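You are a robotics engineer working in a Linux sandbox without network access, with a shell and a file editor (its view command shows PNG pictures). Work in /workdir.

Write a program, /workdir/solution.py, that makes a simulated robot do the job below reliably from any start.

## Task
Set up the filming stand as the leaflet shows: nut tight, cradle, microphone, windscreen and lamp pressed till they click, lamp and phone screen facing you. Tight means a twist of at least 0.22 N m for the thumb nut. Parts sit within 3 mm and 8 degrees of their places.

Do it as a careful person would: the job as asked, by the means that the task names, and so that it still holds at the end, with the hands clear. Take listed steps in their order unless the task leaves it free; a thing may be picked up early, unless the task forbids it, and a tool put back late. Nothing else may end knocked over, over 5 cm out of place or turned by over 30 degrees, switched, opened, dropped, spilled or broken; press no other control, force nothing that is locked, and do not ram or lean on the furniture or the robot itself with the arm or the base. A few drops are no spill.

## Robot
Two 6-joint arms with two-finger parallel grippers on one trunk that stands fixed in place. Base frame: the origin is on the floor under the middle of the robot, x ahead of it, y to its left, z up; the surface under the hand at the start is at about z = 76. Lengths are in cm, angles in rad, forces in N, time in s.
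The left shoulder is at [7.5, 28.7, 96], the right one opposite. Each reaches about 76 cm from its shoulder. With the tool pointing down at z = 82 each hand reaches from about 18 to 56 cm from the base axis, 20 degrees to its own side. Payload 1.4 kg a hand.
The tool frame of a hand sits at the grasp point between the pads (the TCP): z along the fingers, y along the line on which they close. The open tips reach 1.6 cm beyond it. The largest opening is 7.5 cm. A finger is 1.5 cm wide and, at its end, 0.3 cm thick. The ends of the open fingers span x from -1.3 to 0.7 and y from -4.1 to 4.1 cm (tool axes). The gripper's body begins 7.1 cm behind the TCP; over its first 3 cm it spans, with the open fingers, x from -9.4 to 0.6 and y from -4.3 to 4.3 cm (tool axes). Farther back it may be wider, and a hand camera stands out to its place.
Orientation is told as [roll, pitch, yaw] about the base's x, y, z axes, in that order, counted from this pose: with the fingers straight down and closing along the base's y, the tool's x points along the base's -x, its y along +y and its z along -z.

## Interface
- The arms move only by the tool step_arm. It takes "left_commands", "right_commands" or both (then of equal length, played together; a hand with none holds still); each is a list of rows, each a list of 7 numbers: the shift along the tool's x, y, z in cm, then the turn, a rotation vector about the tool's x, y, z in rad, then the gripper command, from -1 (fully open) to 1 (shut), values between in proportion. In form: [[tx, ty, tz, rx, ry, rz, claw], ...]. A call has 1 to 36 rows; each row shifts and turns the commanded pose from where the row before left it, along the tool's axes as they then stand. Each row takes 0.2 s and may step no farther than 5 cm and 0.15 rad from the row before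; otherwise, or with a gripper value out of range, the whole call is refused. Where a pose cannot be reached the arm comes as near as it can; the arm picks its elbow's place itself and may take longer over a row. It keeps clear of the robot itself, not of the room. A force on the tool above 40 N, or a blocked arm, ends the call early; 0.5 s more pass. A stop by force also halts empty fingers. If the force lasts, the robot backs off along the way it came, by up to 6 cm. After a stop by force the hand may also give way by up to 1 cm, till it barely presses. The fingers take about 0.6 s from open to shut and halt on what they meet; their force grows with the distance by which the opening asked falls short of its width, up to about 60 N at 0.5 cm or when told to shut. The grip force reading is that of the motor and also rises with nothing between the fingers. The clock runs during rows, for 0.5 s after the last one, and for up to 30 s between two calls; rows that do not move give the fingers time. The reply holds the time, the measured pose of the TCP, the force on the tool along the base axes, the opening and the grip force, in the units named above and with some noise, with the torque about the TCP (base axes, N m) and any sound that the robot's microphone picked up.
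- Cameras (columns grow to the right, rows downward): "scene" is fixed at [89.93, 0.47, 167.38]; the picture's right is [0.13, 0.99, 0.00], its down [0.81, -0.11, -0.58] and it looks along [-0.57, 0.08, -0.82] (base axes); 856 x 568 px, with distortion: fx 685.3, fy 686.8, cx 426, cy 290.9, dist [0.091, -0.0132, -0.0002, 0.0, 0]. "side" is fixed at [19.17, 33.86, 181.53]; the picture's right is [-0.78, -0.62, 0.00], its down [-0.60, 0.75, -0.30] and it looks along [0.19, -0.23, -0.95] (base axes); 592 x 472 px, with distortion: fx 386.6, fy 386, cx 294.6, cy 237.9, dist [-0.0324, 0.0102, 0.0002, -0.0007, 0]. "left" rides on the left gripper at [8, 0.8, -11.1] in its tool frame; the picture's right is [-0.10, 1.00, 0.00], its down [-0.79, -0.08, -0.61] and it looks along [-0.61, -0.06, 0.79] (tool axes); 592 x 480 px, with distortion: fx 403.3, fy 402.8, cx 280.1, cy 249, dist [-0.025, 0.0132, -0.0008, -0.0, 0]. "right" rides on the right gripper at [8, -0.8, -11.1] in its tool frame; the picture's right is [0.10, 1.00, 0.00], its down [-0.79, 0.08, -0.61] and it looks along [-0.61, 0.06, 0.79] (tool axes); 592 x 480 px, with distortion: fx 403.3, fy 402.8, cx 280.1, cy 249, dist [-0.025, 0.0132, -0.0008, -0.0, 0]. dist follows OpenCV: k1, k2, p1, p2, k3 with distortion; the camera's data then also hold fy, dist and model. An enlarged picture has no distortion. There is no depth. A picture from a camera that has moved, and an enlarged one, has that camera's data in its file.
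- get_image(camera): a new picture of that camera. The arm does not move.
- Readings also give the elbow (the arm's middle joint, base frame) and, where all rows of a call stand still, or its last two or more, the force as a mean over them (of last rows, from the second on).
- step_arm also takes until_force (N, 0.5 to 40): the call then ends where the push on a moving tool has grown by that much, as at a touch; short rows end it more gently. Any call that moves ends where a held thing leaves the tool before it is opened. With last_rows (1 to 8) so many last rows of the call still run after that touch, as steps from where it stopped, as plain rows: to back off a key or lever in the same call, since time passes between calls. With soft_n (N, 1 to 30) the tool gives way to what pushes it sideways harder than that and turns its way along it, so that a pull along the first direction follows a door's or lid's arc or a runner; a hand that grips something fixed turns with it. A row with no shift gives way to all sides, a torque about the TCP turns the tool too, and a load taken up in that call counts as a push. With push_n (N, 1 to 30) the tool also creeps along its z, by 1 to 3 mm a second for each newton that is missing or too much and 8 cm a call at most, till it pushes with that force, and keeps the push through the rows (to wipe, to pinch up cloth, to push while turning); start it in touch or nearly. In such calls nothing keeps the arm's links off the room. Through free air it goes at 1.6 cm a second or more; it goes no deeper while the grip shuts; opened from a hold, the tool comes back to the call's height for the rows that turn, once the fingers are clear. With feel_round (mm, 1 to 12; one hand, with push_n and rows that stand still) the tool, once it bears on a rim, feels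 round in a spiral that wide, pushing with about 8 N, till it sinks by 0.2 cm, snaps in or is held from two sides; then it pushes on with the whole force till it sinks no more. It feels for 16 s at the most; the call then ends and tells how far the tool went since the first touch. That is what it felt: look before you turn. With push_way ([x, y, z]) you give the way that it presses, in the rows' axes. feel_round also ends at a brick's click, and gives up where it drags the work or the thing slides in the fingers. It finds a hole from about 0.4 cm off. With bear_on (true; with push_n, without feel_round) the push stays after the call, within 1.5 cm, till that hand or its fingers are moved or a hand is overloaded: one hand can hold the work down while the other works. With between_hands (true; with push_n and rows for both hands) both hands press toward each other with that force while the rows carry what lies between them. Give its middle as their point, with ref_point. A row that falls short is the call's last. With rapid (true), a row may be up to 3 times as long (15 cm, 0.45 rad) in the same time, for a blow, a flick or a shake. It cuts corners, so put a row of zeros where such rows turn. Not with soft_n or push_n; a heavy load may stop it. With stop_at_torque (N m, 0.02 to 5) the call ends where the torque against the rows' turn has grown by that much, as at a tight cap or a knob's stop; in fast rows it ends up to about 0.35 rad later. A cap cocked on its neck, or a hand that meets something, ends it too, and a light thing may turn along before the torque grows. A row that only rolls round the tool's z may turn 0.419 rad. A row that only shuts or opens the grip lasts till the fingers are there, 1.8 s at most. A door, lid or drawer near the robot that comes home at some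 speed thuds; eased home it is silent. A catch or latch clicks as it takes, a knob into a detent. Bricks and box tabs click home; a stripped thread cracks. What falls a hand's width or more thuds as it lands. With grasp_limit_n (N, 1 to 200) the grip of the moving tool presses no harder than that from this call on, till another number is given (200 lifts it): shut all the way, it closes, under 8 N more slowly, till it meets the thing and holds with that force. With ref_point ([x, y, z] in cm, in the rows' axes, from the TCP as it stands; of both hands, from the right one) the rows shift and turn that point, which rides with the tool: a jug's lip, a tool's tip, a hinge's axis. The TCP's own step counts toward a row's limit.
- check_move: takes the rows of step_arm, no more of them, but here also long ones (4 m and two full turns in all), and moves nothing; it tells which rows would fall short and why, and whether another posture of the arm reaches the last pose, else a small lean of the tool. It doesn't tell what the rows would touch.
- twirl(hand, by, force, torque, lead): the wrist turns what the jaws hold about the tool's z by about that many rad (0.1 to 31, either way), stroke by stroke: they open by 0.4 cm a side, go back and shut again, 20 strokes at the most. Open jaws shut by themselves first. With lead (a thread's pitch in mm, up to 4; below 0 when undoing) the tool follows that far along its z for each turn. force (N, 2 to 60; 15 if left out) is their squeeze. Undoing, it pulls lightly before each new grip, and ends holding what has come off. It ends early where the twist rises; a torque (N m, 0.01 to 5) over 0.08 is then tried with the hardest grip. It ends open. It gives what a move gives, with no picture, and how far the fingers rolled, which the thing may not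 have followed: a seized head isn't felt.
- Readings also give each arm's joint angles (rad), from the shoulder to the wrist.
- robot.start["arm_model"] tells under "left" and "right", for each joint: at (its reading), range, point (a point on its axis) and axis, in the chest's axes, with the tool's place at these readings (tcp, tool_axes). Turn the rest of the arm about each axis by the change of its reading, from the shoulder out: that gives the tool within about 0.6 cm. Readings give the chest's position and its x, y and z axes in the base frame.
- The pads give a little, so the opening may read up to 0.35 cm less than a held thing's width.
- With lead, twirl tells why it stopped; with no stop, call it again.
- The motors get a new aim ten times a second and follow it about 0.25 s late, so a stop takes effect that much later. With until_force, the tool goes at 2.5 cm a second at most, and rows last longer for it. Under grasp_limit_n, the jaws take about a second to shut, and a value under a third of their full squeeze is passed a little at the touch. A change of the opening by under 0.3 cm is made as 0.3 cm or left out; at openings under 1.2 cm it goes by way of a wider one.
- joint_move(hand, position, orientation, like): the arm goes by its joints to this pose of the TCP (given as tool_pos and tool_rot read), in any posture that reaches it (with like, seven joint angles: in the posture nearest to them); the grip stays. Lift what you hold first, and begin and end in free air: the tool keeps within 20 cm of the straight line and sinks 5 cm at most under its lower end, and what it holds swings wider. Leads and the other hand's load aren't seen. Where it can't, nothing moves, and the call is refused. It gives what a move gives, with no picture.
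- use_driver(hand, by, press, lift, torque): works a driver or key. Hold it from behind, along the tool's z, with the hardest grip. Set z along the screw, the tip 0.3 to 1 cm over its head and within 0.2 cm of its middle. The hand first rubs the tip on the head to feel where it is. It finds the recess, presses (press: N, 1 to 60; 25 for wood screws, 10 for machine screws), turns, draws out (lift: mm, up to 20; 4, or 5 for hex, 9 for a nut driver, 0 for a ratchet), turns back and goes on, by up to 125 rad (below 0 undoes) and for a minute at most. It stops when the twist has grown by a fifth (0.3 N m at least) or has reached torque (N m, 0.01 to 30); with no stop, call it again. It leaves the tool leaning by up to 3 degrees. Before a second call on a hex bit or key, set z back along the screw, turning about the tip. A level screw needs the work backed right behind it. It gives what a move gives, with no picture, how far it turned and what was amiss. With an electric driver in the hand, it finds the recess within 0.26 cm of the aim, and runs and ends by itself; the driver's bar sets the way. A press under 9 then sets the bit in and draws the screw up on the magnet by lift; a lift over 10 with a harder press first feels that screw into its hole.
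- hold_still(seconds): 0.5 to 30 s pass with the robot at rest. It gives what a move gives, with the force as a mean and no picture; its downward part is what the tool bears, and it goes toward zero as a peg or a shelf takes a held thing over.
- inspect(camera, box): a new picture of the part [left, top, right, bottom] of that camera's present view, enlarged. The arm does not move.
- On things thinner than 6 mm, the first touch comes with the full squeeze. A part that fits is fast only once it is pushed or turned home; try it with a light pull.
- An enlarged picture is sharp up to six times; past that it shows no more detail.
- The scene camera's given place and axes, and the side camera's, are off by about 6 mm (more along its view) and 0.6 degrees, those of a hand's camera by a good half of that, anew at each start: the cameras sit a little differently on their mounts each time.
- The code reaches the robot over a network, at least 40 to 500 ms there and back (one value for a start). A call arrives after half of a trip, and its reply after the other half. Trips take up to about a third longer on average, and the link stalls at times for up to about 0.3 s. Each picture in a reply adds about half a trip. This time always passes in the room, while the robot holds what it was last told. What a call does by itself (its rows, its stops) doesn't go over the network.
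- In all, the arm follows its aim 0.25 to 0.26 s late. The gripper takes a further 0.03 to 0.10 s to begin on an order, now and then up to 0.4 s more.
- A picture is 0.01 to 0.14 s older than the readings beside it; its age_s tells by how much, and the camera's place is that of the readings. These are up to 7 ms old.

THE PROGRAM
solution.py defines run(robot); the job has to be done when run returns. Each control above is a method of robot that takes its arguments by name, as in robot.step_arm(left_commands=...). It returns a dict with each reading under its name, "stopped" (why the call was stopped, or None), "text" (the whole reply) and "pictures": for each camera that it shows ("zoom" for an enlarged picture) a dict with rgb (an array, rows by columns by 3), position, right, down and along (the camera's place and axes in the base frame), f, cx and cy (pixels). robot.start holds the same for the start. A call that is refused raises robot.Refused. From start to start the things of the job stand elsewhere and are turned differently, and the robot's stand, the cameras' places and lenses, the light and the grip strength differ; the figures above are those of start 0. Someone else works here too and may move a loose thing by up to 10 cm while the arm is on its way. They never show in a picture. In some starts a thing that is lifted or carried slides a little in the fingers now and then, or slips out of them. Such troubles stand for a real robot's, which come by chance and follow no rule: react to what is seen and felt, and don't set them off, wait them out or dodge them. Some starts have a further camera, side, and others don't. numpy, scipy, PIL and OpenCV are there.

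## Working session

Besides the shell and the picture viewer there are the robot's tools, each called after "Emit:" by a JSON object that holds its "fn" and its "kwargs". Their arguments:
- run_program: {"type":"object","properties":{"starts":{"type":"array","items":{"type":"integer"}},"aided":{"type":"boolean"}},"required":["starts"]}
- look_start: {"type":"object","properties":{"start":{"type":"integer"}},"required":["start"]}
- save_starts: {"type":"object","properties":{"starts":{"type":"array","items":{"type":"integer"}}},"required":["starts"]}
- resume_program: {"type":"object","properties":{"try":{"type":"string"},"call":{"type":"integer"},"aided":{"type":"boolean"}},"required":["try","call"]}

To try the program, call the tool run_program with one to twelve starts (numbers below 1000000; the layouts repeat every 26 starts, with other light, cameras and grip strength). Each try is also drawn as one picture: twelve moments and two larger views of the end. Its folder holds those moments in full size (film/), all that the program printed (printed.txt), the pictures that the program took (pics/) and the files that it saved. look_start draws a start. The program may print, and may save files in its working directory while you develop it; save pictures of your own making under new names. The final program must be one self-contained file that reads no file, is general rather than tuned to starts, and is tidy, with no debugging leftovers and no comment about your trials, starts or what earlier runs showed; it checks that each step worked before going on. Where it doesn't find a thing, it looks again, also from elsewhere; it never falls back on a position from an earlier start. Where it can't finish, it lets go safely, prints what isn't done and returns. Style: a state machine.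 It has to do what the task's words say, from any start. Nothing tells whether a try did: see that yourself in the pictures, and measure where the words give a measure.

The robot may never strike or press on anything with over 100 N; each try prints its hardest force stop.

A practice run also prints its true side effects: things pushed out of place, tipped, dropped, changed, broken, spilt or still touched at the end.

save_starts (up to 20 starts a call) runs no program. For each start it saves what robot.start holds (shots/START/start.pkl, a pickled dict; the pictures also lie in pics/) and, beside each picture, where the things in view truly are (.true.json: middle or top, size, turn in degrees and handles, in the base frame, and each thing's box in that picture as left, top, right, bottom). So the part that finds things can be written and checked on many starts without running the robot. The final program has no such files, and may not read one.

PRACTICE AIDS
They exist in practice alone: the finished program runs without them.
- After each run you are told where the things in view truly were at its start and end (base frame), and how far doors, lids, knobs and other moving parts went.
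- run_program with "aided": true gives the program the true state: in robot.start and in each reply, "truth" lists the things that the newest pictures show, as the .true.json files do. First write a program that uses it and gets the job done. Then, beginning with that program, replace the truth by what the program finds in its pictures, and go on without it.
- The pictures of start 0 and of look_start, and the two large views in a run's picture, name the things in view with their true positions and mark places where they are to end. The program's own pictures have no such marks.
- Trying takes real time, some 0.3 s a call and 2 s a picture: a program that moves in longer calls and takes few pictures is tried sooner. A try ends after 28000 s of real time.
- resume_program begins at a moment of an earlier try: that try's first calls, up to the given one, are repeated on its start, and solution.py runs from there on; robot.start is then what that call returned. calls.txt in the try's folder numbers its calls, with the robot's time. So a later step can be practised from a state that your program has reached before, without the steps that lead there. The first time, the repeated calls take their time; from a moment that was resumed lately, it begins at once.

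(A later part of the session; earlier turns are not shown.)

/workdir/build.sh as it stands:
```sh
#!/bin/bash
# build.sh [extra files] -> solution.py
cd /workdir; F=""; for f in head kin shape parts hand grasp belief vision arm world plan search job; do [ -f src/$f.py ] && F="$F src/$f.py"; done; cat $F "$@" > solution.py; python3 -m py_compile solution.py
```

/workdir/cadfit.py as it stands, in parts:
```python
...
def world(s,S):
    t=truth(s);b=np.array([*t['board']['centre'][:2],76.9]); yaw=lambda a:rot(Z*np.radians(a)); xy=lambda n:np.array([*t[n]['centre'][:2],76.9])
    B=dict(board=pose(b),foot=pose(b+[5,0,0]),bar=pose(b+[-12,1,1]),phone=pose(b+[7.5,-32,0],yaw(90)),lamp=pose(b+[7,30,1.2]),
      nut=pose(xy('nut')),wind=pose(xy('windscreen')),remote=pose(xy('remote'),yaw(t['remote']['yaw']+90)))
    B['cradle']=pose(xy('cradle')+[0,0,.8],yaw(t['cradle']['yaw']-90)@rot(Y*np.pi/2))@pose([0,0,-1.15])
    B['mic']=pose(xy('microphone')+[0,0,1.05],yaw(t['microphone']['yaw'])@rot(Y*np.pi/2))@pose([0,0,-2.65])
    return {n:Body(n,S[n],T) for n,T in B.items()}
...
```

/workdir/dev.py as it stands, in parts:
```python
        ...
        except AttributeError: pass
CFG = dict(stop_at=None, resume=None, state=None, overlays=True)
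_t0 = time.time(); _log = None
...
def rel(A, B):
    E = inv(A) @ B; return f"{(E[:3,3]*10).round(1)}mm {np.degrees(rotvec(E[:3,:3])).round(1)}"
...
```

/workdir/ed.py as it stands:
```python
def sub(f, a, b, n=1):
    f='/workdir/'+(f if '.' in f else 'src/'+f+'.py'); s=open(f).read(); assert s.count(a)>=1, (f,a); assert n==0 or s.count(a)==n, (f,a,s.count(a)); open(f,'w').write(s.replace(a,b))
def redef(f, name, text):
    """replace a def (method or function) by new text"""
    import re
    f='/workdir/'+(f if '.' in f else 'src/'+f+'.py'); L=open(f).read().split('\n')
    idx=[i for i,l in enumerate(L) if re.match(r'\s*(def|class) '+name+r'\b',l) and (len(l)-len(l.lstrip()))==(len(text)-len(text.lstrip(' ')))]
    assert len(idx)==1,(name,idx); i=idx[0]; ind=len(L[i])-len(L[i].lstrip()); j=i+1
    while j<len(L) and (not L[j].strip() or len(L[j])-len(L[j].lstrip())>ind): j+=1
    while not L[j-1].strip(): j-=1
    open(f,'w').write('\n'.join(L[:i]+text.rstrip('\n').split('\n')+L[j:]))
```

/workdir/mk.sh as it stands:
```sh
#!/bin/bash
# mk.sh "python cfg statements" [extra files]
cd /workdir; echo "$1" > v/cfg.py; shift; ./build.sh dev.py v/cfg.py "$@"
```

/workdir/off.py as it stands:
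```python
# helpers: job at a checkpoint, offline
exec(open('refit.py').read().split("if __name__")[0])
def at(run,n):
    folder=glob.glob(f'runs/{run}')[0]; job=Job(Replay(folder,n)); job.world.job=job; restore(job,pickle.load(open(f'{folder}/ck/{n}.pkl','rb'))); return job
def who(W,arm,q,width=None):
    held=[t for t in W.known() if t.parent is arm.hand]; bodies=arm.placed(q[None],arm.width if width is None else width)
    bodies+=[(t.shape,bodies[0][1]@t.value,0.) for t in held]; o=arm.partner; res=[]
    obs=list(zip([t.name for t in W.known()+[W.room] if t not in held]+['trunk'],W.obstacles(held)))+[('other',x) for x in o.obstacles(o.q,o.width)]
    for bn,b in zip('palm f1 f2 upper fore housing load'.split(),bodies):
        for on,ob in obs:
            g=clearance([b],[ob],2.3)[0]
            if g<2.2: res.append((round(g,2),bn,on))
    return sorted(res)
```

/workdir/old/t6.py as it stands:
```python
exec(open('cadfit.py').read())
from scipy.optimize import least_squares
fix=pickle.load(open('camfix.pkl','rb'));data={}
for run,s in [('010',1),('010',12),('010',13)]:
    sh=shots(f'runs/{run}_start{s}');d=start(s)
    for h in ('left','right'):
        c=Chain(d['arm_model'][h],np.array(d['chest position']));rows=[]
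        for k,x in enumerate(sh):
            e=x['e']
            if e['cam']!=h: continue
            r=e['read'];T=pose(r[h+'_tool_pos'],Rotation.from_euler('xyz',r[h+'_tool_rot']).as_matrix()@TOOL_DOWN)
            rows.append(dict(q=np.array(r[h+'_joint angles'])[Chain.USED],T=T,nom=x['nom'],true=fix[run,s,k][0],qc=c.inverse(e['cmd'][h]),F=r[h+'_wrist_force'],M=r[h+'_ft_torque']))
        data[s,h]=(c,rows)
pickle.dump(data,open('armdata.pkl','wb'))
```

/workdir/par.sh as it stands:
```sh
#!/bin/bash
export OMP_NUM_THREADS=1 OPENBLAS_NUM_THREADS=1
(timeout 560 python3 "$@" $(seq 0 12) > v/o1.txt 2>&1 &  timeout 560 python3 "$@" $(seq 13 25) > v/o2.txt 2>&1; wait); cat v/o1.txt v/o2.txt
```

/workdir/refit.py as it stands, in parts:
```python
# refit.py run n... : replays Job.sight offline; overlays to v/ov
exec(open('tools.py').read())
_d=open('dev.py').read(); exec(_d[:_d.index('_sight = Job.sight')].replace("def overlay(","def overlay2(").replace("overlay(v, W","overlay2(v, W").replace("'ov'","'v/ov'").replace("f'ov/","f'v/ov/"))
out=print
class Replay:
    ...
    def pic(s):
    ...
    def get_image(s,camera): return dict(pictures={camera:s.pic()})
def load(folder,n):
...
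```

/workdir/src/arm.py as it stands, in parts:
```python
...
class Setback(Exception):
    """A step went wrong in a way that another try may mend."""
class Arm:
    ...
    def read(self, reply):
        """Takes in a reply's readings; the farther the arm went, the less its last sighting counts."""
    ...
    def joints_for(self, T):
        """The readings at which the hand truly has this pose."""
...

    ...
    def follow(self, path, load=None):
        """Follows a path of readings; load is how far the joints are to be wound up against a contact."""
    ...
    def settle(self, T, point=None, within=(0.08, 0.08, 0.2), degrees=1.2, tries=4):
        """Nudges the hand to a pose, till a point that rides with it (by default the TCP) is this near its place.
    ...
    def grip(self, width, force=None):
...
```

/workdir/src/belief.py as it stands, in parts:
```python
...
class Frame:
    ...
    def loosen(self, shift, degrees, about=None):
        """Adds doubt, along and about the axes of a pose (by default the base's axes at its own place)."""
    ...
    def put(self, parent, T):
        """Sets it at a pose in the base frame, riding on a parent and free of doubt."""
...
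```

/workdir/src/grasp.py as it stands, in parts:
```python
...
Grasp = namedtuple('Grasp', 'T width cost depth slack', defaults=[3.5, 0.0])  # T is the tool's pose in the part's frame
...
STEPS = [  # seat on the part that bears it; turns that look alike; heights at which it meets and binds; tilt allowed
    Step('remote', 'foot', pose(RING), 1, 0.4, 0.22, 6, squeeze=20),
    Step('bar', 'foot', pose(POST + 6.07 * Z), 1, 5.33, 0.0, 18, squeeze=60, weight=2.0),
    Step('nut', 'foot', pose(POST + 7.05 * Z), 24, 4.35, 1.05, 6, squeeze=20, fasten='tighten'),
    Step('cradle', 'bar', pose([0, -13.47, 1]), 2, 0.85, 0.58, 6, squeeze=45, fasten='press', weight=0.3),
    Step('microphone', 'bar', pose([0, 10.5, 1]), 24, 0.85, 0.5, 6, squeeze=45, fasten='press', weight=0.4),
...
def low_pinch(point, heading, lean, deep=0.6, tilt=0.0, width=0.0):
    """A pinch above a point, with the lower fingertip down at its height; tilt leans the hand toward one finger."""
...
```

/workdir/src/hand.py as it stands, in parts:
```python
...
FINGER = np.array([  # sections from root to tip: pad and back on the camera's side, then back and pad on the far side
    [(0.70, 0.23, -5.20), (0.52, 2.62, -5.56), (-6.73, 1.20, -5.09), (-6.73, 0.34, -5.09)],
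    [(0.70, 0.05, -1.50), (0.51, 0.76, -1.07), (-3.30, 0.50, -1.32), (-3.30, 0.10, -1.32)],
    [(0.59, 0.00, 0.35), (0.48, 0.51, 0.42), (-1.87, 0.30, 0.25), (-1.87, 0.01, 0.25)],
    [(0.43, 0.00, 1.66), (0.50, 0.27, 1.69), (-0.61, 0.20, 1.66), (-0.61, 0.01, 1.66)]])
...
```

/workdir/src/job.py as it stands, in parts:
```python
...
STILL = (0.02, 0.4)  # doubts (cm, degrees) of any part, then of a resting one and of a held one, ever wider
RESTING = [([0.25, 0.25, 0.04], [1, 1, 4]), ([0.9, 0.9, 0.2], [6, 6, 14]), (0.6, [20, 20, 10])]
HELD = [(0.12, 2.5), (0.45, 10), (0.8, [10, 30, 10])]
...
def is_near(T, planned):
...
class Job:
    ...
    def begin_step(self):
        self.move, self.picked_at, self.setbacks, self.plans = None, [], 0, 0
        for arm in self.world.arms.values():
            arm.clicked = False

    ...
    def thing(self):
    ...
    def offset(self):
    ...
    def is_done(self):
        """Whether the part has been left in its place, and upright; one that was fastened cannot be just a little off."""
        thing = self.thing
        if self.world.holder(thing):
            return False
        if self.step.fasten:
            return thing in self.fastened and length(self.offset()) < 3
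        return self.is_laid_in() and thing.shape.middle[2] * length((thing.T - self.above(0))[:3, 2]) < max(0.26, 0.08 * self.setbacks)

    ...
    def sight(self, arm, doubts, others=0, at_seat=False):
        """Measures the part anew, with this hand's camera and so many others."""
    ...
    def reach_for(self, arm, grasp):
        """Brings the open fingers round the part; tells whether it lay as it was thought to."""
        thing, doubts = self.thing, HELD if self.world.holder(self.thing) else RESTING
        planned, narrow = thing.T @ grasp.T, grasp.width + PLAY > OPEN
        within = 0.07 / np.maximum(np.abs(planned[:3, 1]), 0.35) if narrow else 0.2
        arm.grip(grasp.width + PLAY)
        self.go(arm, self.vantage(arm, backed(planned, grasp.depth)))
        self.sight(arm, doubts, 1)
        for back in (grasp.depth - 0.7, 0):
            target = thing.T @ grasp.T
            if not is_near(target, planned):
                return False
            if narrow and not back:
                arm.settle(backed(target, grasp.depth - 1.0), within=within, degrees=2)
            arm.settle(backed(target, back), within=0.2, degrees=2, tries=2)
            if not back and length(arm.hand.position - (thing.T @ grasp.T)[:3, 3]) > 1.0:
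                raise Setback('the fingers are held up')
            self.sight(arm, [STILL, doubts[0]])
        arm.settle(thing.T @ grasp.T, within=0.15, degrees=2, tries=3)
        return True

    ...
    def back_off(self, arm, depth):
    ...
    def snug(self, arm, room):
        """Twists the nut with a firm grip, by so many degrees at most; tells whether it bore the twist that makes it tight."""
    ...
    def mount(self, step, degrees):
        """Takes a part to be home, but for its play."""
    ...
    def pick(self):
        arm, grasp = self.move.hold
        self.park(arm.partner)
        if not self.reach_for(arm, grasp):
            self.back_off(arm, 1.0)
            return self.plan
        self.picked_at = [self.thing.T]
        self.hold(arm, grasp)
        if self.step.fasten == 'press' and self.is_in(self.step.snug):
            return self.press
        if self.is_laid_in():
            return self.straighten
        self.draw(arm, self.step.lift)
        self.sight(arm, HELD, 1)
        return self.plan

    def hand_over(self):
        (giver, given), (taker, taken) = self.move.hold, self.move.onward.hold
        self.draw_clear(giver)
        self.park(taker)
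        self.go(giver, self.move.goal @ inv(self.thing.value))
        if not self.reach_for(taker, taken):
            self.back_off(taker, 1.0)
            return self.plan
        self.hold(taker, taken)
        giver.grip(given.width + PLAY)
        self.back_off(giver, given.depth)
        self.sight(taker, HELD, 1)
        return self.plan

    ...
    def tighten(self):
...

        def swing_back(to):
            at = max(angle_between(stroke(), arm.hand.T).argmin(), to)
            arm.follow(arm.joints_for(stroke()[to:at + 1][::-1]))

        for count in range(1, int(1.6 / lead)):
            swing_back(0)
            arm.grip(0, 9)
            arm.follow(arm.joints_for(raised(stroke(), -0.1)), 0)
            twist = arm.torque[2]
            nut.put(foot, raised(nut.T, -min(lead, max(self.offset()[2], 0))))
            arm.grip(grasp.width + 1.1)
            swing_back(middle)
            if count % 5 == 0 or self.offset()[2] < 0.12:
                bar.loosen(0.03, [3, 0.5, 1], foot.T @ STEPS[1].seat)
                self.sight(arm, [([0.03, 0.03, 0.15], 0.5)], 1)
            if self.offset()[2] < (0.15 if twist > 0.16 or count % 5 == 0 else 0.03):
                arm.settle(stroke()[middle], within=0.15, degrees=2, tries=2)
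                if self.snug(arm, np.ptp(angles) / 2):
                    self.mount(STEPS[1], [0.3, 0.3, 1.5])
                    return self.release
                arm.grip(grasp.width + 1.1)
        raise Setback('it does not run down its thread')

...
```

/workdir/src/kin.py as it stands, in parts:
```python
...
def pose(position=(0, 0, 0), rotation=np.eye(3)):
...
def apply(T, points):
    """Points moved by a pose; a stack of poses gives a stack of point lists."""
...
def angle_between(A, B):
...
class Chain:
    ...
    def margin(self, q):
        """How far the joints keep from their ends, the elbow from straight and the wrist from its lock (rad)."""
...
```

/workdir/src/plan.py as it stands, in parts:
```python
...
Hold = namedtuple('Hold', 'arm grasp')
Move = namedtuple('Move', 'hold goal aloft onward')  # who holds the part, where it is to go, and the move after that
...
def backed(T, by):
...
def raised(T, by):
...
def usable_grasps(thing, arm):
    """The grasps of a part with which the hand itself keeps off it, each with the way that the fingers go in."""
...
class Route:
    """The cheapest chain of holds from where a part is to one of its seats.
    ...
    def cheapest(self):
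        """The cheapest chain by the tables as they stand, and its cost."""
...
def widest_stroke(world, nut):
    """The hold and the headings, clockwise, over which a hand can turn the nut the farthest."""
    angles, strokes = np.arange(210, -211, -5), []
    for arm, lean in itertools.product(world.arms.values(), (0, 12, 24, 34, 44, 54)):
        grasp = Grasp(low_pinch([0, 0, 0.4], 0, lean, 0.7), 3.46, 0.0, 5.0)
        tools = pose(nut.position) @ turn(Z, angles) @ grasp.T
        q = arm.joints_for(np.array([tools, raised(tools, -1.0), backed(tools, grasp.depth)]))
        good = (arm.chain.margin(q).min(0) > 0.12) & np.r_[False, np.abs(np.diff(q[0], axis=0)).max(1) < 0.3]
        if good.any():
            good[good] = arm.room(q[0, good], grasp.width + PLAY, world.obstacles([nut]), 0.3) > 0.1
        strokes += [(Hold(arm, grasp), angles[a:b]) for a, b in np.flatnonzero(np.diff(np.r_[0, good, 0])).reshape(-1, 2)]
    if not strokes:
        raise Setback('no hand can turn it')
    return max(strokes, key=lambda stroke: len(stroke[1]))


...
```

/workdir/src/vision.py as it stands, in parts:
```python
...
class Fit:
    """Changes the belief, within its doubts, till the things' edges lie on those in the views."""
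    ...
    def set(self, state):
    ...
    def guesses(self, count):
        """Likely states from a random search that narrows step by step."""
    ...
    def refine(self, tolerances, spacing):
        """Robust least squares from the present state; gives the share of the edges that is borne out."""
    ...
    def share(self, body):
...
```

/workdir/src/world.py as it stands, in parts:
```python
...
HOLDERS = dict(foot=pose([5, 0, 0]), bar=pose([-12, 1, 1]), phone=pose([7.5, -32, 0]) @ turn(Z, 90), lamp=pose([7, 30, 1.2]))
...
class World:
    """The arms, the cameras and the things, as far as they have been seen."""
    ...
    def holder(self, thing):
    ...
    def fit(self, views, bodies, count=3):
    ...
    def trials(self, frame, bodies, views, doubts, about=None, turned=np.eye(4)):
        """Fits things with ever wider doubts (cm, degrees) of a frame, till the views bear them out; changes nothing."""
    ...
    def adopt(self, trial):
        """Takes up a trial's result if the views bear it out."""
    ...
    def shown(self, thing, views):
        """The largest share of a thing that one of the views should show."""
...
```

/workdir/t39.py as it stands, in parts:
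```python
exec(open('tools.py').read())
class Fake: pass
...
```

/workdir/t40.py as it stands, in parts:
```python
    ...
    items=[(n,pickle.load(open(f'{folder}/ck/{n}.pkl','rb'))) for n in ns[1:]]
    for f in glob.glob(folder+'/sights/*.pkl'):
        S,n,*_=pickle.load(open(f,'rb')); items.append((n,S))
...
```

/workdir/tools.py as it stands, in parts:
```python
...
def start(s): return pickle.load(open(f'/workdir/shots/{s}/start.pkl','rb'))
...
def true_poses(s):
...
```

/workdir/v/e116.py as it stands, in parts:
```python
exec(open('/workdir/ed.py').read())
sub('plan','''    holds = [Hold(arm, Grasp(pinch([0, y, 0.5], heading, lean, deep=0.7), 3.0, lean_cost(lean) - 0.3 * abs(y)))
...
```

```bash
cd /workdir && cat > t41.py <<'EOF'
exec(open('off.py').read())
folder=glob.glob(f'runs/{sys.argv[1]}')[0]
_solve=Fit.solve
def solve(self,count=3):
    ph=[b for v,b in self.pairs]
    only=len(set(ph))==1 and ph[0].name=='phone'
    results=[]
    for guess in [self.state,*self.guesses(count)]:
        self.set(guess); q=self.refine((3.5,2.0,1.3),12.0)
        results.append((q-0.003*self.state@self.state,self.state))
        if only: print('      guess',round(q,3),'prior',round(self.state@self.state,1),rel(job.world.board.T@HOLDERS['phone'],ph[0].T))
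    self.set(max(results,key=lambda r:r[0])[1]); self.refine((1.6,1.0),6.0)
    if only: print('    ->',round(self.quality,3),rel(job.world.board.T@HOLDERS['phone'],ph[0].T))
    return self
Fit.solve=solve
for n in sys.argv[2:]:
    job,arm,a,k=load(folder,n); job.move=Move(Hold(arm,Grasp(pose(),0,0)),None,0,None)
    print(n,'before',rel(job.world.board.T@HOLDERS['phone'],job.thing.T), 'hand', rel(pose(),arm.hand.value), np.degrees(arm.flange.value))
    H=arm.hand.T.copy()
    job.sight(arm,*a,**k); print('  hand moved',rel(H,arm.hand.T))
EOF
python3 t41.py 054_start115 567 572 574 579
```

```text
567 before [0.2 0.1 0.4]mm [ 0.1  0.  -0.4] hand [-0.1  0.   0. ]mm [ 0. -0. -0.] [ 0.03  1.18 -0.63  3.63  1.8  -0.09]
      guess 0.603 prior 0.4 [-0.  -0.   0.6]mm [ 0.1 -0.1 -0.4]
      guess 0.589 prior 1.4 [0.2 0.  0.1]mm [ 0.2 -0.7  0.1]
      guess 0.59 prior 3.4 [ 3.2 -0.1  0.2]mm [ 0.3 -1.2 -4.7]
      guess 0.599 prior 4.7 [ 3.3 -0.3  0.7]mm [-0.2  0.1 -6.2]
    -> 0.617 [-0.  -0.1  0.6]mm [ 0.  -0.1 -0.3]
      guess 0.607 prior 0.0 [-0.  -0.   0.6]mm [ 0.1 -0.  -0.4]
      guess 0.547 prior 0.3 [3.5 0.8 0.1]mm [ 0.8 -2.1 -2.5]
      guess 0.651 prior 1.4 [ 8.8  1.6 -0.5]mm [ 1.8 -5.3 -5. ]
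      guess 0.571 prior 0.1 [2.2 0.5 0.2]mm [ 0.5 -1.4 -1.5]
    -> 0.667 [11.2  2.1 -0.2]mm [ 2.  -6.3 -5.5]
  567 see phone 0.67 vinf [right:0.54 scene:0.64] togrip [ 10.1  52.8 222.6]mm [104.4 116.5 -36.1]
  hand moved [-1.   0.3 -1. ]mm [-0.1 -0.2  0.4]
572 before [11.2  2.1 -0.2]mm [ 2.  -6.3 -5.5] hand [-0.4  0.1 -0.4]mm [-0.1 -0.1  0.2] [ 0.04  1.17 -0.65  3.63  1.8  -0.03]
      guess 0.636 prior 0.0 [11.1  2.2 -0.4]mm [ 2.1 -6.3 -5.4]
      guess 0.638 prior 0.0 [11.2  2.2 -0.3]mm [ 2.1 -6.3 -5.4]
      guess 0.644 prior 0.1 [11.   2.1 -0.4]mm [ 2.1 -6.3 -5.4]
      guess 0.655 prior 0.6 [10.7  2.  -0.6]mm [ 2.1 -6.4 -5.3]
    -> 0.688 [10.7  2.  -0.6]mm [ 2.1 -6.4 -5.4]
  572 see phone 0.69 vinf [right:0.53 scene:0.63] togrip [  5.8  51.1 222.4]mm [109.7 110.6 -29.7]
  hand moved [ 0.   1.5 -0.6]mm [-0.3 -0.  -0.1]
574 before [10.7  2.  -0.6]mm [ 2.1 -6.4 -5.4] hand [-0.3  1.  -0.7]mm [-0.3 -0.1  0.1] [ 0.05  1.15 -0.63  3.63  1.78 -0.01]
      guess 0.177 prior 0.2 [10.7  2.1 -0.5]mm [ 2.1 -6.2 -5.3]
    -> 0.182 [10.8  2.  -0.5]mm [ 2.  -6.3 -5.3]
      guess 0.188 prior 0.1 [10.5  1.9 -0.5]mm [ 2.2 -6.1 -4.8]
      guess 0.416 prior 4.0 [10.7  3.2 -0.7]mm [ 2.2 -5.2  1. ]
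      guess 0.415 prior 3.9 [10.6  2.8 -0.7]mm [ 2.4 -5.2  0.9]
      guess 0.415 prior 3.9 [10.6  2.8 -0.7]mm [ 2.4 -5.1  0.9]
    -> 0.467 [10.6  2.3 -0.6]mm [ 2.3 -5.1  1. ]
  574 see phone 0.47 vinf [right:0.44] togrip [ -0.5  37.  178.6]mm [116.5 103.1 -30.5]
  hand moved [-0.2  1.5 -0.5]mm [-0.1 -0.1 -0. ]
579 before [10.6  2.3 -0.6]mm [ 2.3 -5.1  1. ] hand [-0.3  1.3 -0.6]mm [-0.2 -0.1  0. ] [ 0.06  1.14 -0.62  3.63  1.78  0.02]
      guess 0.575 prior 3.3 [11.9  1.7 -0.1]mm [ 1.6 -6.3 -3.7]
      guess 0.657 prior 3.7 [11.1  2.2 -0.4]mm [ 2.1 -6.3 -5.3]
      guess 0.648 prior 3.6 [10.6  2.1 -0.5]mm [ 2.1 -6.2 -5.4]
      guess 0.642 prior 4.0 [11.4  2.2 -0.2]mm [ 2.  -6.2 -5.6]
    -> 0.656 [11.   2.2 -0.5]mm [ 2.2 -6.3 -5.5]
  579 see phone 0.66 vinf [right:0.55 scene:0.64] togrip [  0.7  48.1 221.5]mm [104.5 116.5 -28.6]
  hand moved [-0.4 -0.  -0.4]mm [ 0.  -0.1  0.1]
```

```bash
cd /workdir && sed -n 1,25p src/hand.py && cat > t42.py <<'EOF'
exec(open('tools.py').read())
class Fake: pass
for s in map(int,sys.argv[1:]):
    r=Fake(); r.start=start(s); W=World(r); P=true_poses(s); W.missing=set(); W.board.put(None,P['board'])
    for n,t in W.things.items(): t.put(W.board,P[n])
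    for st in STEPS[:3]: W.things[st.part].put(W.things[st.on],W.things[st.on].T@st.seat)
    h,a=widest_stroke(W,W.things['nut']); T=h.grasp.T
    tips=apply(T,FINGER[-1])
    print(s,h.arm.side[0],round(np.degrees(np.arccos(-T[2,2]))),a[0],a[-1],end=' | ')
print()
EOF
./par.sh t42.py
```

```text
# ---------------------------------------------------------------- the robot's own shapes

FINGER = np.array([  # sections from root to tip: pad and back on the camera's side, then back and pad on the far side
    [(0.70, 0.23, -5.20), (0.52, 2.62, -5.56), (-6.73, 1.20, -5.09), (-6.73, 0.34, -5.09)],
    [(0.70, 0.05, -1.50), (0.51, 0.76, -1.07), (-3.30, 0.50, -1.32), (-3.30, 0.10, -1.32)],
    [(0.59, 0.00, 0.35), (0.48, 0.51, 0.42), (-1.87, 0.30, 0.25), (-1.87, 0.01, 0.25)],
    [(0.43, 0.00, 1.66), (0.50, 0.27, 1.69), (-0.61, 0.20, 1.66), (-0.61, 0.01, 1.66)]])
FINGER_ROOT = np.array([[(0.8, 0.3, -7.0), (0.8, 3.0, -7.0), (-9.4, 2.4, -7.0), (-9.4, 0.3, -7.0)],
                        [(0.8, 0.3, -5.7), (0.8, 3.0, -5.7), (-9.4, 2.4, -5.7), (-9.4, 0.3, -5.7)], FINGER[0]])
OPEN = 7.5


def finger_shape(side):
    rings, root = (r[:, ::side] * [1, side, 1] for r in (FINGER, FINGER_ROOT))
    shape = Shape(0.45).loft(rings, METAL, solid=False, creases=False)
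    for k in range(len(rings) - 1):
        shape.solid(rings[k:k + 2])
    shape.grain = 1.0
    return shape.solid(root)


def palm_shape(camera):
    """Rail, motor and camera, in the tool's frame."""
0 l 24 55 -105 | 1 l 34 45 -105 | 2 l 24 55 -105 | 3 l 44 35 -105 | 4 l 44 50 -95 | 5 l 0 95 -135 | 6 r 34 105 -45 | 7 l 44 40 -95 | 8 l 12 75 -110 | 9 l 44 40 -95 | 10 l 54 20 -85 | 11 l 54 30 -85 | 12 l 34 45 -105 | 
13 l 24 55 -105 | 14 l 54 20 -85 | 15 l 54 30 -95 | 16 l 44 50 -95 | 17 l 44 50 -95 | 18 l 24 40 -115 | 19 r 44 90 -40 | 20 l 44 35 -105 | 21 l 54 30 -85 | 22 r 34 105 -45 | 23 r 34 105 -45 | 24 l 24 40 -115 | 25 l 0 95 -135 | 
```

```bash
cd /workdir && cat > v/e117.py <<'EOF'
exec(open('/workdir/ed.py').read())
sub('plan',"low_pinch([0, 0, 0.4], 0, lean, 0.7), 3.46","low_pinch([0, 0, 0.5], 0, lean, 0.7), 3.46")
sub('job','''        def swing_back(to):
            at = max(angle_between(stroke(), arm.hand.T).argmin(), to)
            arm.follow(arm.joints_for(stroke()[to:at + 1][::-1]))

        for count in range(1, int(1.6 / lead)):
            swing_back(0)
            arm.grip(0, 9)
            arm.follow(arm.joints_for(raised(stroke(), -0.1)), 0)
            twist = arm.torque[2]
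            nut.put(foot, raised(nut.T, -min(lead, max(self.offset()[2], 0))))
            arm.grip(grasp.width + 1.1)
            swing_back(middle)
            if count % 5 == 0 or self.offset()[2] < 0.12:
                bar.loosen(0.03, [3, 0.5, 1], foot.T @ STEPS[1].seat)
                self.sight(arm, [([0.03, 0.03, 0.15], 0.5)], 1)
            if self.offset()[2] < (0.15 if twist > 0.16 or count % 5 == 0 else 0.03):
                arm.settle(stroke()[middle], within=0.15, degrees=2, tries=2)
                if self.snug(arm, np.ptp(angles) / 2):
                    self.mount(STEPS[1], [0.3, 0.3, 1.5])
                    return self.release
                arm.grip(grasp.width + 1.1)
        raise''','''        def swing_back(to, height):
            """Turns the open hand back, raised so that no fingertip catches the bar."""
            poses = stroke()[to:max(angle_between(stroke(), arm.hand.T).argmin(), to) + 1][::-1]
            arm.follow(arm.joints_for(np.array([*raised(poses, 0.45), raised(poses[-1], height)])))

        twist = 0.0
        for count in range(int(1.6 / lead)):
            if count and (count % 5 == 0 or self.offset()[2] < 0.12):
                bar.loosen(0.03, [3, 0.5, 1], foot.T @ STEPS[1].seat)
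                self.sight(arm, [([0.03, 0.03, 0.15], 0.5)], 1)
            if self.offset()[2] < (0.15 if twist > 0.16 or count % 5 == 0 else 0.03):
                arm.settle(stroke()[middle], within=0.15, degrees=2, tries=3)
                if self.snug(arm, np.ptp(angles) / 2):
                    self.mount(STEPS[1], [0.3, 0.3, 1.5])
                    return self.release
                arm.grip(grasp.width + 1.1)
            swing_back(0, 0.0)
            arm.grip(0, 9)
            arm.follow(arm.joints_for(raised(stroke(), -0.1)), 0)
            twist = arm.torque[2]
            nut.put(foot, raised(nut.T, -min(lead, max(self.offset()[2], 0))))
            arm.grip(grasp.width + 1.1)
            swing_back(middle, 0.45)
        raise''')
sub('job',"self.move, self.picked_at, self.setbacks, self.plans = None, [], 0, 0","self.move, self.picked_at, self.setbacks, self.plans, self.surprises = None, [], 0, 0, 0")
sub('job','''        thing, doubts = self.thing, HELD if self.world.holder(self.thing) else RESTING
''','''        thing = self.thing
        doubts = HELD if self.world.holder(thing) else RESTING[:1] if thing.name in HOLDERS and not self.setbacks else RESTING
''')
sub('job','''            if not is_near(target, planned):
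                return False
''','''            if not is_near(target, planned):
                self.surprises += 1
                if self.surprises % 3 == 0:
                    raise Setback('the looks do not agree on where it is')
                self.back_off(arm, 1.0)
                return False
''')
sub('job',"self.sight(arm, [STILL, doubts[0]])","self.sight(arm, [STILL, doubts[0]], min(self.surprises, 2))")
sub('job','''        if not self.reach_for(arm, grasp):
            self.back_off(arm, 1.0)
            return self.plan''','''        if not self.reach_for(arm, grasp):
            return self.plan''')
sub('job','''        if not self.reach_for(taker, taken):
            self.back_off(taker, 1.0)
''','''        if not self.reach_for(taker, taken):
''')
EOF
python3 v/e117.py && ./mk.sh pass && grep -h -A3 -E "^== [0-9]+ (phone|lamp|bar) pick" runs/05[04]*/log.txt runs/04[14]*/log.txt | grep " see " | awk '{print $3, $4}' | sort | uniq -c | awk '{printf "%s %s x%s; ", $2,$3,$1}'
```

```text
bar 0.59 x2; bar 0.62 x1; bar 0.73 x2; bar 0.74 x2; bar 0.75 x3; bar 0.76 x2; bar 0.77 x2; bar 0.78 x2; bar 0.79 x5; bar 0.80 x4; bar 0.81 x7; bar 0.82 x6; bar 0.83 x3; bar 0.84 x3; bar 0.85 x9; bar 0.86 x4; bar 0.87 x6; bar 0.88 x6; bar 0.89 x7; bar 0.90 x2; bar 0.91 x3; bar 0.92 x4; bar 0.93 x1; lamp 0.47 x1; lamp 0.48 x2; lamp 0.49 x2; lamp 0.51 x3; lamp 0.52 x2; lamp 0.53 x2; lamp 0.54 x5; lamp 0.55 x2; lamp 0.56 x2; lamp 0.57 x5; lamp 0.58 x9; lamp 0.59 x2; lamp 0.60 x2; lamp 0.61 x3; lamp 0.62 x1; lamp 0.63 x5; lamp 0.64 x6; lamp 0.65 x1; lamp 0.66 x3; lamp 0.67 x4; lamp 0.68 x3; lamp 0.69 x3; lamp 0.70 x2; lamp 0.71 x1; lamp 0.72 x1; lamp 0.74 x2; lamp 0.75 x1; lamp 0.82 x1; phone 0.39 x2; phone 0.40 x1; phone 0.41 x2; phone 0.45 x6; phone 0.46 x3; phone 0.47 x4; phone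 0.48 x3; phone 0.52 x1; phone 0.57 x2; phone 0.58 x1; phone 0.59 x2; phone 0.61 x2; phone 0.62 x2; phone 0.63 x1; phone 0.64 x6; phone 0.65 x12; phone 0.66 x24; phone 0.67 x19; phone 0.68 x6; phone 0.69 x4; phone 0.70 x6; phone 0.71 x4; phone 0.72 x2; phone 0.73 x4; phone 0.74 x1; phone 0.75 x1; phone 0.76 x1; phone 0.77 x3; phone 0.78 x2; phone 0.79 x1; phone 0.80 x1; phone 0.81 x4; phone 0.82 x3; phone 0.83 x2; phone 0.84 x4; phone 0.85 x2; phone 0.86 x2; phone 0.87 x1; phone 0.91 x1; 
```

```bash
cd /workdir && awk '$1>=470 && $1<=500 || ($1=="==" && $2>=470 && $2<=500)' runs/054_start113/log.txt | cut -c1-210; echo; awk '/== [0-9]+ phone plan/{p=1} p' runs/054_start118/log.txt | cut -c1-200 | head -42
```

```text
  470 grip right 0.0 45 -> 3.12 40.0
  473 see cradle 0.66 v81 [right:0.51 scene:0.61] inhand 
== 473 cradle plan clock 913 real 1296 cpu 155 mem 542
== 473 cradle set_down clock 913 real 1300 cpu 157 mem 542
  475 see cradle 0.79 v81 [right:0.72] inhand [ 0.2  0.3 -0. ]mm [-0.  -0.1  0.1]
  476 settle True in 1 err [-0.5  1.4 -1.1] 0.4deg margin 0.94
    477 push rows 3 F [0.3 0.2 0.5] M [-0.05  0.    0.01] w 3.12 off [-202.9  123.4  -62.4]
  480 see cradle 0.75 v85 [right:0.69] togrip [ -7.9   3.7 -77.6]mm [-0.3 -0.2 -0.6]
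== 480 cradle plan clock 932 real 1327 cpu 159 mem 542
== 480 cradle pick clock 932 real 1328 cpu 160 mem 542
  485 see cradle 0.70 v98 [left:0.72 right:0.74] togrip [  4.1   3.9 -69.6]mm [ 0.5  0.4 -0.9]
  487 settle False in 2 err [-0.7 -0.7 -1.9] 0.3deg margin 0.71
  488 see cradle 0.60 v106 [left:0.66] togrip [ -0.2   0.9 -21.1]mm [-0.2 -0.   0.3]
  490 settle False in 2 err [-1.  -0.  -1.9] 0.2deg margin 0.77
  491 see cradle 0.55 v115 [left:0.54] togrip [-0.4 -0.7  2.1]mm [ 0.2 -0.1  0.2]
  494 settle False in 3 err [-1.1  1.1 -1.3] 0.7deg margin 0.77
  495 grip left 0.0 45 -> 3.12 39.0
  498 see cradle 0.71 v171 [left:0.68 scene:0.56] inhand 
== 498 cradle plan clock 964 real 1361 cpu 164 mem 542
== 498 cradle seat clock 964 real 1361 cpu 165 mem 542

== 531 phone plan clock 979 real 1525 cpu 123 mem 366
  route R0.8[-0.   0.4 12.4] [ 59.4 -31.4  88.7] h-0 l30 > [ 45.8   2.  107.8] h96 l61 ^ L7.2[-1.5  0.   7. ] [ 43.3   7.  107.2] h0 l100 > [ 58.5 -13.   91.1] h-2 l102 cost 16.2
== 531 phone pick clock 979 real 1529 cpu 126 mem 366
  536 see phone 0.70 vinf [right:0.61 scene:0.67] togrip [  -6.2    4.6 -108.2]mm [-0.3  0.7  0.3]
  537 settle True in 1 err [0.1 1.9 0.2] 0.5deg margin 0.57
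  538 see phone 0.75 vinf [right:0.61] togrip [ -0.    4.1 -64. ]mm [-0.1 -0.   0.8]
  539 settle True in 1 err [0.4 0.6 0.9] 0.4deg margin 0.54
  540 see phone 0.82 vinf [right:0.55] togrip [-0.7  2.2 -0.8]mm [-0.  -0.2 -0.2]
  543 settle True in 3 err [ 0.1  0.1 -0.9] 0.8deg margin 0.54
  544 grip right 0.0 40 -> 0.81 33.0
    545 push rows 3 F [-2.4 -0.4 -3. ] M [ 0.04  0.01 -0.03] w 0.81 off [   2.  -185.2  -76. ]
  548 see phone 0.61 vinf [right:0.49 scene:0.30] inhand 
== 548 phone plan clock 1015 real 1569 cpu 130 mem 366
  route R0.8[-0.   0.4 12.3] [ 59.2 -31.5  92.2] h-5 l30 > [ 45.8   2.1 107.8] h97 l62 ^ L7.2[-1.5  0.   7. ] [ 43.3   7.  107.2] h0 l100 > [ 58.5 -13.   91.1] h-2 l102 cost 15.4
== 548 phone hand_over clock 1015 real 1572 cpu 133 mem 366
  554 see phone 0.41 vinf [left:0.64 right:0.77] inhand [0.2 4.8 0.6]mm [0.9 0.3 2.1]
  556 settle False in 2 err [  5.8  -9.  -18.6] 8.0deg margin 0.04
  557 see phone 0.72 vinf [left:0.77] inhand [-0.4 -0.5  0.1]mm [-0.7  0.2  0.2]
  561 settle False in 4 err [  4.4  -8.5 -16. ] 7.6deg margin 0.03
  563 settle False in 2 err [  1.7  -6.2 -12.5] 4.7deg margin 0.03
  !! SETBACK the fingers are held up
== 563 phone recover clock 1058 real 1629 cpu 138 mem 366
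  564 grip right 0.0 40 -> 0.78 32.5
  569 see phone 0.46 vinf [right:0.75 scene:0.36 left:0.74] inhand [ 0.2  0.1 -0.3]mm [-0.  -0.1 -0. ]
== 569 phone plan clock 1062 real 1639 cpu 140 mem 366
  route R0.8[-0.1 -0.  12.2] [ 46.    1.4 107.2] h95 l63 > [ 45.8   2.1 107.4] h97 l62 ^ L7.2[-1.5  0.   7. ] [ 43.3   7.  107.2] h0 l100 > [ 58.5 -13.   91.1] h-2 l102 cost 19.3
== 569 phone hand_over clock 1062 real 1642 cpu 143 mem 366
  577 see phone 0.59 vinf [left:0.72 right:0.76] inhand [-0.2  0.2 -0.5]mm [ 0.4  0.1 -0.1]
  579 settle False in 2 err [-0.7 -0.9  2. ] 0.7deg margin 0.07
  580 see phone 0.63 vinf [left:0.68] inhand [-0.7  0.   0. ]mm [-0.   0.3  0. ]
  584 settle False in 4 err [ 0.1 -1.1 -1.1] 2.6deg margin 0.11
  585 settle True in 1 err [-0.   0.1 -0.6] 0.7deg margin 0.05
  586 see phone 0.58 vinf [left:0.65] inhand [ 0.1 -0.2 -0. ]mm [-0.1 -0.   0.1]
  587 settle True in 1 err [ 0.7 -0.8 -0.2] 0.3deg margin 0.03
  588 grip left 0.0 40 -> 7.1 36.9
    589 push rows 3 F [-2.  -1.4 -0.9] M [0.   0.01 0.02] w 0.78 off [-174.9  265.4  233.1]
    590 push rows 3 F [-1.   0.5 -0.8] M [-0.08 -0.02 -0.02] w 7.1 off [-174.8  265.5  233.2]
  594 see phone 0.64 vinf [left:0.64 right:0.71] inhand [-1.1 72.2 85.5]mm [ 57.5  55.5 -76.2]
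== 594 phone plan clock 1120 real 1720 cpu 149 mem 366
  route L7.2[-1.5  0.1  8. ] [ 43.7   6.7 106.9] h-0 l102 > [ 58.6 -12.9  92.1] h-3 l103 cost 4.7
== 594 phone seat clock 1120 real 1720 cpu 149 mem 366
  602 see phone 0.72 vinf [left:0.00 scene:0.65 right:0.81] inhand [ 1.   1.2 -9.4]mm [ 0.2 -0.5 -4.8] toseat [-3.3 -0.3 43.6]mm [ 0.2 -0.7 -4.9] sd [0.34 0.38 0.28]
```

```bash
cd /workdir && cat t6.py; grep -h "route.*\^" runs/05[04]*/log.txt runs/04[14]*/log.txt | awk '{print $2}' | cut -c1-4 | sort | uniq -c; for r in runs/05[04]* runs/04[14]*; do awk -v r=$r '/^== /{st=$3" "$4} /settle/{m=$NF; if (m<0.06) c[st]++} END{s=""; for(k in c) s=s" "k":"c[k]; if (s) print r, s}' $r/log.txt; done
```

```text
exec(open('tools.py').read())
class Fake: pass
def hl(T):
    z=T[:3,2]; return f"h{np.degrees(np.arctan2(z[1],z[0])):.0f} l{np.degrees(np.arccos(-z[2])):.0f}"
parts=sys.argv[1].split(','); G={}
for s in map(int,sys.argv[2:]):
    r=Fake(); r.start=start(s); W=World(r); P=true_poses(s); W.missing=set()
    W.board.put(None,P['board'])
    for n,t in W.things.items(): t.put(W.board,P[n])
    line=f"{s} {P['board'][:2,3].round()}"
    for st in STEPS:
        th=W.things[st.part]; seats=W.things[st.on].T@st.seat@turn(Z,np.arange(st.turns)*360/st.turns)
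        if st.part=='phone': seats=seats[:1]
        if st.part in parts or parts==['all']:
            if st.part not in G: G[st.part]=usable_grasps(th,W.arms['left'])
            t0=time.time()
            try:
                R=Route(W,st,G[st.part],seats,[]); m=R.solve()
                if not m: R=Route(W,st,[g._replace(slack=g.slack+.3) for g in G[st.part]],seats,[]); m=R.solve(); line+=' SLACK'
                line+=f" |{st.part[:3]} {R.cheapest()[1]:.0f} "; T=th.T
                while m:
                    line+=f"{m.hold.arm.side[0].upper()}{m.hold.grasp.width:.1f}{m.hold.grasp.T[:3,3].round().astype(int).tolist()}({hl(T@m.hold.grasp.T)}>{hl(m.goal@m.hold.grasp.T)})" if parts!=['all'] else m.hold.arm.side[0].upper()
                    if not m.onward and st.fasten=='press': line+=f'{.55/np.abs(m.hold.arm.droop(m.hold.arm.joints_for(m.goal@m.hold.grasp.T),inv(m.hold.grasp.T)[:3,3])).max():.0f}N'
                    line+='^' if m.aloft else '_' if m.onward else ''; T=m.goal; m=m.onward
            except Setback as e: line+=f" |{st.part[:3]} FAIL"
            if time.time()-t0>3: line+=f" {time.time()-t0:.0f}s"
        th.put(W.things[st.on],seats[0] if st.part!='nut' else raised(seats[0],-1.93))
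    print(line,flush=True)
      1 L0.8
     11 L3.0
      2 L3.1
      7 L3.2
     84 R0.8
      4 R3.0
     10 R3.2
      1 R4.8
runs/050_start107  phone pick:2
runs/054_start115  nut square:1
runs/054_start118  phone hand_over:5
runs/041_start86  remote pick:1
runs/044_start95  lamp pick:1
```

```bash
cd /workdir && cat > t43.py <<'EOF'
exec(open('tools.py').read())
class Fake: pass
N=int(sys.argv[1])
def meeting_places(thing):
    middles = np.random.default_rng(0).uniform([30, -10, 92], [46, 10, 108], (N, 3))
    return pose(middles, Rotation.random(N, random_state=0).as_matrix()) @ pose(-thing.shape.middle)
G=None
for s in map(int,sys.argv[2:]):
    r=Fake(); r.start=start(s); W=World(r); P=true_poses(s); W.missing=set(); W.board.put(None,P['board'])
    for n,t in W.things.items(): t.put(W.board,P[n])
    for st in STEPS[:6]: W.things[st.part].put(W.things[st.on],W.things[st.on].T@st.seat)
    st=STEPS[6]; th=W.things['phone']; G=G or usable_grasps(th,W.arms['left']); t0=time.time()
    R=Route(W,st,G,(W.things['cradle'].T@st.seat)[None],[]); m=R.solve(); T=th.T; line=f'{s} {R.cheapest()[1]:.1f} '
    while m:
        a,g=m.hold; mg=lambda P: a.chain.margin(a.joints_for(np.array([P@g.T,backed(P@g.T,g.depth)]))).round(2)
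        line+=f"{a.side[0].upper()}{g.width:.1f} {mg(T)}>{mg(m.goal)} "; T=m.goal; m=m.onward
    print(N,line,f'{time.time()-t0:.0f}s',flush=True)
EOF
export OMP_NUM_THREADS=1 OPENBLAS_NUM_THREADS=1; (python3 t43.py 600 0 1 3 4 5 6 7 8 10 11 15 18 19 > v/o1.txt & python3 t43.py 2000 0 1 3 4 5 6 7 8 10 11 15 18 19 > v/o2.txt; wait); paste -d'\n' v/o1.txt v/o2.txt
```

```text
600 0 3.0 R7.2 [0.4 0.3]>[0.84 0.81]  0s
2000 0 3.0 R7.2 [0.4 0.3]>[0.84 0.81]  0s
600 1 3.4 R7.2 [0.43 0.21]>[0.67 0.61]  0s
2000 1 3.4 R7.2 [0.43 0.21]>[0.67 0.61]  0s
600 3 4.2 R7.2 [0.3 0.1]>[0.76 0.68]  0s
2000 3 4.2 R7.2 [0.3 0.1]>[0.76 0.68]  0s
600 4 3.5 R7.2 [0.39 0.22]>[0.76 0.8 ]  0s
2000 4 3.5 R7.2 [0.39 0.22]>[0.76 0.8 ]  0s
600 5 1.3 L0.8 [0.38 0.43]>[0.55 0.51]  0s
2000 5 1.3 L0.8 [0.38 0.43]>[0.55 0.51]  0s
600 6 13.2 R0.8 [0.48 0.3 ]>[0.22 0.24] L7.2 [0.39 0.35]>[0.27 0.22]  3s
2000 6 12.9 R0.8 [0.91 0.86]>[0.24 0.32] L7.2 [0.27 0.23]>[0.27 0.22]  6s
600 7 14.0 R0.8 [0.46 0.2 ]>[0.23 0.26] L7.2 [0.39 0.35]>[0.45 0.4 ]  3s
2000 7 12.5 R0.8 [0.77 0.77]>[0.25 0.32] L7.2 [0.27 0.23]>[0.45 0.4 ]  6s
600 8 2.5 L0.8 [0.41 0.32]>[0.23 0.15]  0s
2000 8 2.5 L0.8 [0.41 0.32]>[0.23 0.15]  0s
600 10 16.0 R0.8 [0.56 0.59]>[0.23 0.15] L7.2 [0.15 0.08]>[0.42 0.32]  3s
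2000 10 12.7 R0.8 [0.56 0.59]>[0.24 0.32] L7.2 [0.27 0.23]>[0.46 0.42]  6s
600 11 16.5 R0.8 [0.56 0.59]>[0.23 0.15] L7.2 [0.15 0.08]>[0.27 0.19]  3s
2000 11 12.6 R0.8 [0.56 0.59]>[0.25 0.32] L7.2 [0.27 0.23]>[0.52 0.48]  6s
600 15 14.1 R0.8 [0.46 0.21]>[0.23 0.26] L7.2 [0.39 0.35]>[0.39 0.35]  2s
2000 15 12.6 R0.8 [0.77 0.78]>[0.24 0.32] L7.2 [0.27 0.23]>[0.39 0.35]  6s
600 18 3.4 R7.2 [0.28 0.19]>[0.9  0.71]  0s
2000 18 3.4 R7.2 [0.28 0.19]>[0.9  0.71]  0s
600 19 14.3 R0.8 [0.44 0.18]>[0.23 0.26] L7.2 [0.39 0.35]>[0.34 0.3 ]  3s
2000 19 12.7 R0.8 [0.75 0.76]>[0.25 0.32] L7.2 [0.27 0.22]>[0.34 0.3 ]  7s
```

```bash
cd /workdir && cat > t44.py <<'EOF'
exec(open('off.py').read())
CFG['overlays']=False
def learn(self, view, bodies):
    arm, foot = self.arms.get(view.camera.name), self.things['foot']
    doubts = [(0, 0), (0.3, 1.0)] if arm and bodies is not arm.fingers else [(0, 0)]
    best = self.trials(arm.hand if arm else view.camera, bodies, [view], doubts)
    if best.fit.share(foot) < 0.45 and best.fit.shares.get(foot, (0, 0))[1] > 25:
        pushed = self.trials(foot, bodies, [view], [([0.8, 0.8, 0], [0, 0, 5])])
        print('   ',run,n,view.camera.name,f'foot share {best.fit.share(foot):.2f} of {best.fit.shares[foot][1]:.0f} merit {best.merit:.2f} -> {pushed.fit.share(foot):.2f} merit {pushed.merit:.2f} shown {self.shown(foot,[view]):.2f}', 'TAKEN' if pushed.merit > max(best.merit + 0.08, 0.45) else '')
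        best = pushed if pushed.merit > max(best.merit + 0.08, 0.45) else best
    return self.adopt(best)
World.learn=learn
out=lambda *a: None
for spec in sys.argv[1:]:
    run,lo,hi=spec.split(':'); folder=f'runs/{run}'
    for n in sorted(int(os.path.basename(f)[:-4]) for f in glob.glob(folder+'/sights/*.pkl')):
        if int(lo)<=n<=int(hi):
            job,arm,a,k=load(folder,n); job.move=Move(Hold(arm,Grasp(pose(),0,0)),None,0,None)
            try: job.sight(arm,*a,**k)
            except Exception as e: print('   ',n,repr(e)[:60])
EOF
python3 t44.py 054_start113:480:500 054_start112:260:410 050_start105:275:296 050_start108:50:70 050_start108:280:306 050_start108:350:372 054_start120:430:451
```

```text
    054_start113 485 right foot share 0.38 of 36 merit 0.63 -> 0.79 merit 0.74 shown 0.04 TAKEN
    054_start113 498 scene foot share 0.00 of 58 merit 0.28 -> 0.90 merit 0.56 shown 0.05 TAKEN
    054_start112 263 right foot share 0.45 of 138 merit 0.55 -> 0.44 merit 0.58 shown 0.31 
    054_start112 276 left foot share 0.43 of 101 merit 0.54 -> 0.51 merit 0.65 shown 0.27 TAKEN
    054_start112 330 left foot share 0.17 of 212 merit 0.13 -> 0.60 merit 0.63 shown 0.38 TAKEN
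    054_start112 393 left foot share 0.39 of 103 merit 0.54 -> 0.44 merit 0.56 shown 0.20 
    054_start112 393 side foot share 0.33 of 29 merit 0.64 -> 0.55 merit 0.67 shown 0.08 
    054_start112 396 left foot share 0.41 of 62 merit 0.55 -> 0.41 merit 0.57 shown 0.14 
    054_start112 398 left foot share 0.45 of 58 merit 0.50 -> 0.78 merit 0.66 shown 0.06 TAKEN
    054_start112 402 left foot share 0.38 of 81 merit 0.52 -> 0.39 merit 0.55 shown 0.15 
    054_start112 402 side foot share 0.13 of 45 merit 0.56 -> 0.54 merit 0.64 shown 0.14 
    054_start112 405 scene foot share 0.15 of 171 merit 0.21 -> 0.62 merit 0.74 shown 0.19 TAKEN
    050_start105 278 right foot share 0.41 of 42 merit 0.65 -> 0.72 merit 0.74 shown 0.05 TAKEN
    050_start105 293 scene foot share 0.32 of 55 merit 0.33 -> 0.74 merit 0.76 shown 0.08 TAKEN
    050_start108 60 side foot share 0.23 of 34 merit 0.73 -> 0.79 merit 0.83 shown 0.06 TAKEN
    050_start108 67 right foot share 0.30 of 62 merit 0.28 -> 0.63 merit 0.53 shown 0.06 TAKEN
    050_start108 286 scene foot share 0.36 of 87 merit 0.71 -> 0.68 merit 0.80 shown 0.17 TAKEN
    050_start108 306 scene foot share 0.44 of 146 merit 0.59 -> 0.58 merit 0.73 shown 0.22 TAKEN
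    050_start108 355 left foot share 0.36 of 33 merit 0.67 -> 0.55 merit 0.69 shown 0.12 
    050_start108 359 left foot share 0.25 of 37 merit 0.74 -> 0.67 merit 0.83 shown 0.11 TAKEN
    050_start108 369 scene foot share 0.09 of 150 merit 0.23 -> 0.64 merit 0.71 shown 0.23 TAKEN
    054_start120 432 left foot share 0.19 of 31 merit 0.74 -> 0.52 merit 0.77 shown 0.11 
    054_start120 437 left foot share 0.27 of 43 merit 0.64 -> 0.62 merit 0.75 shown 0.12 TAKEN
    054_start120 437 scene foot share 0.05 of 26 merit 0.46 -> 0.79 merit 0.54 shown 0.04 
```

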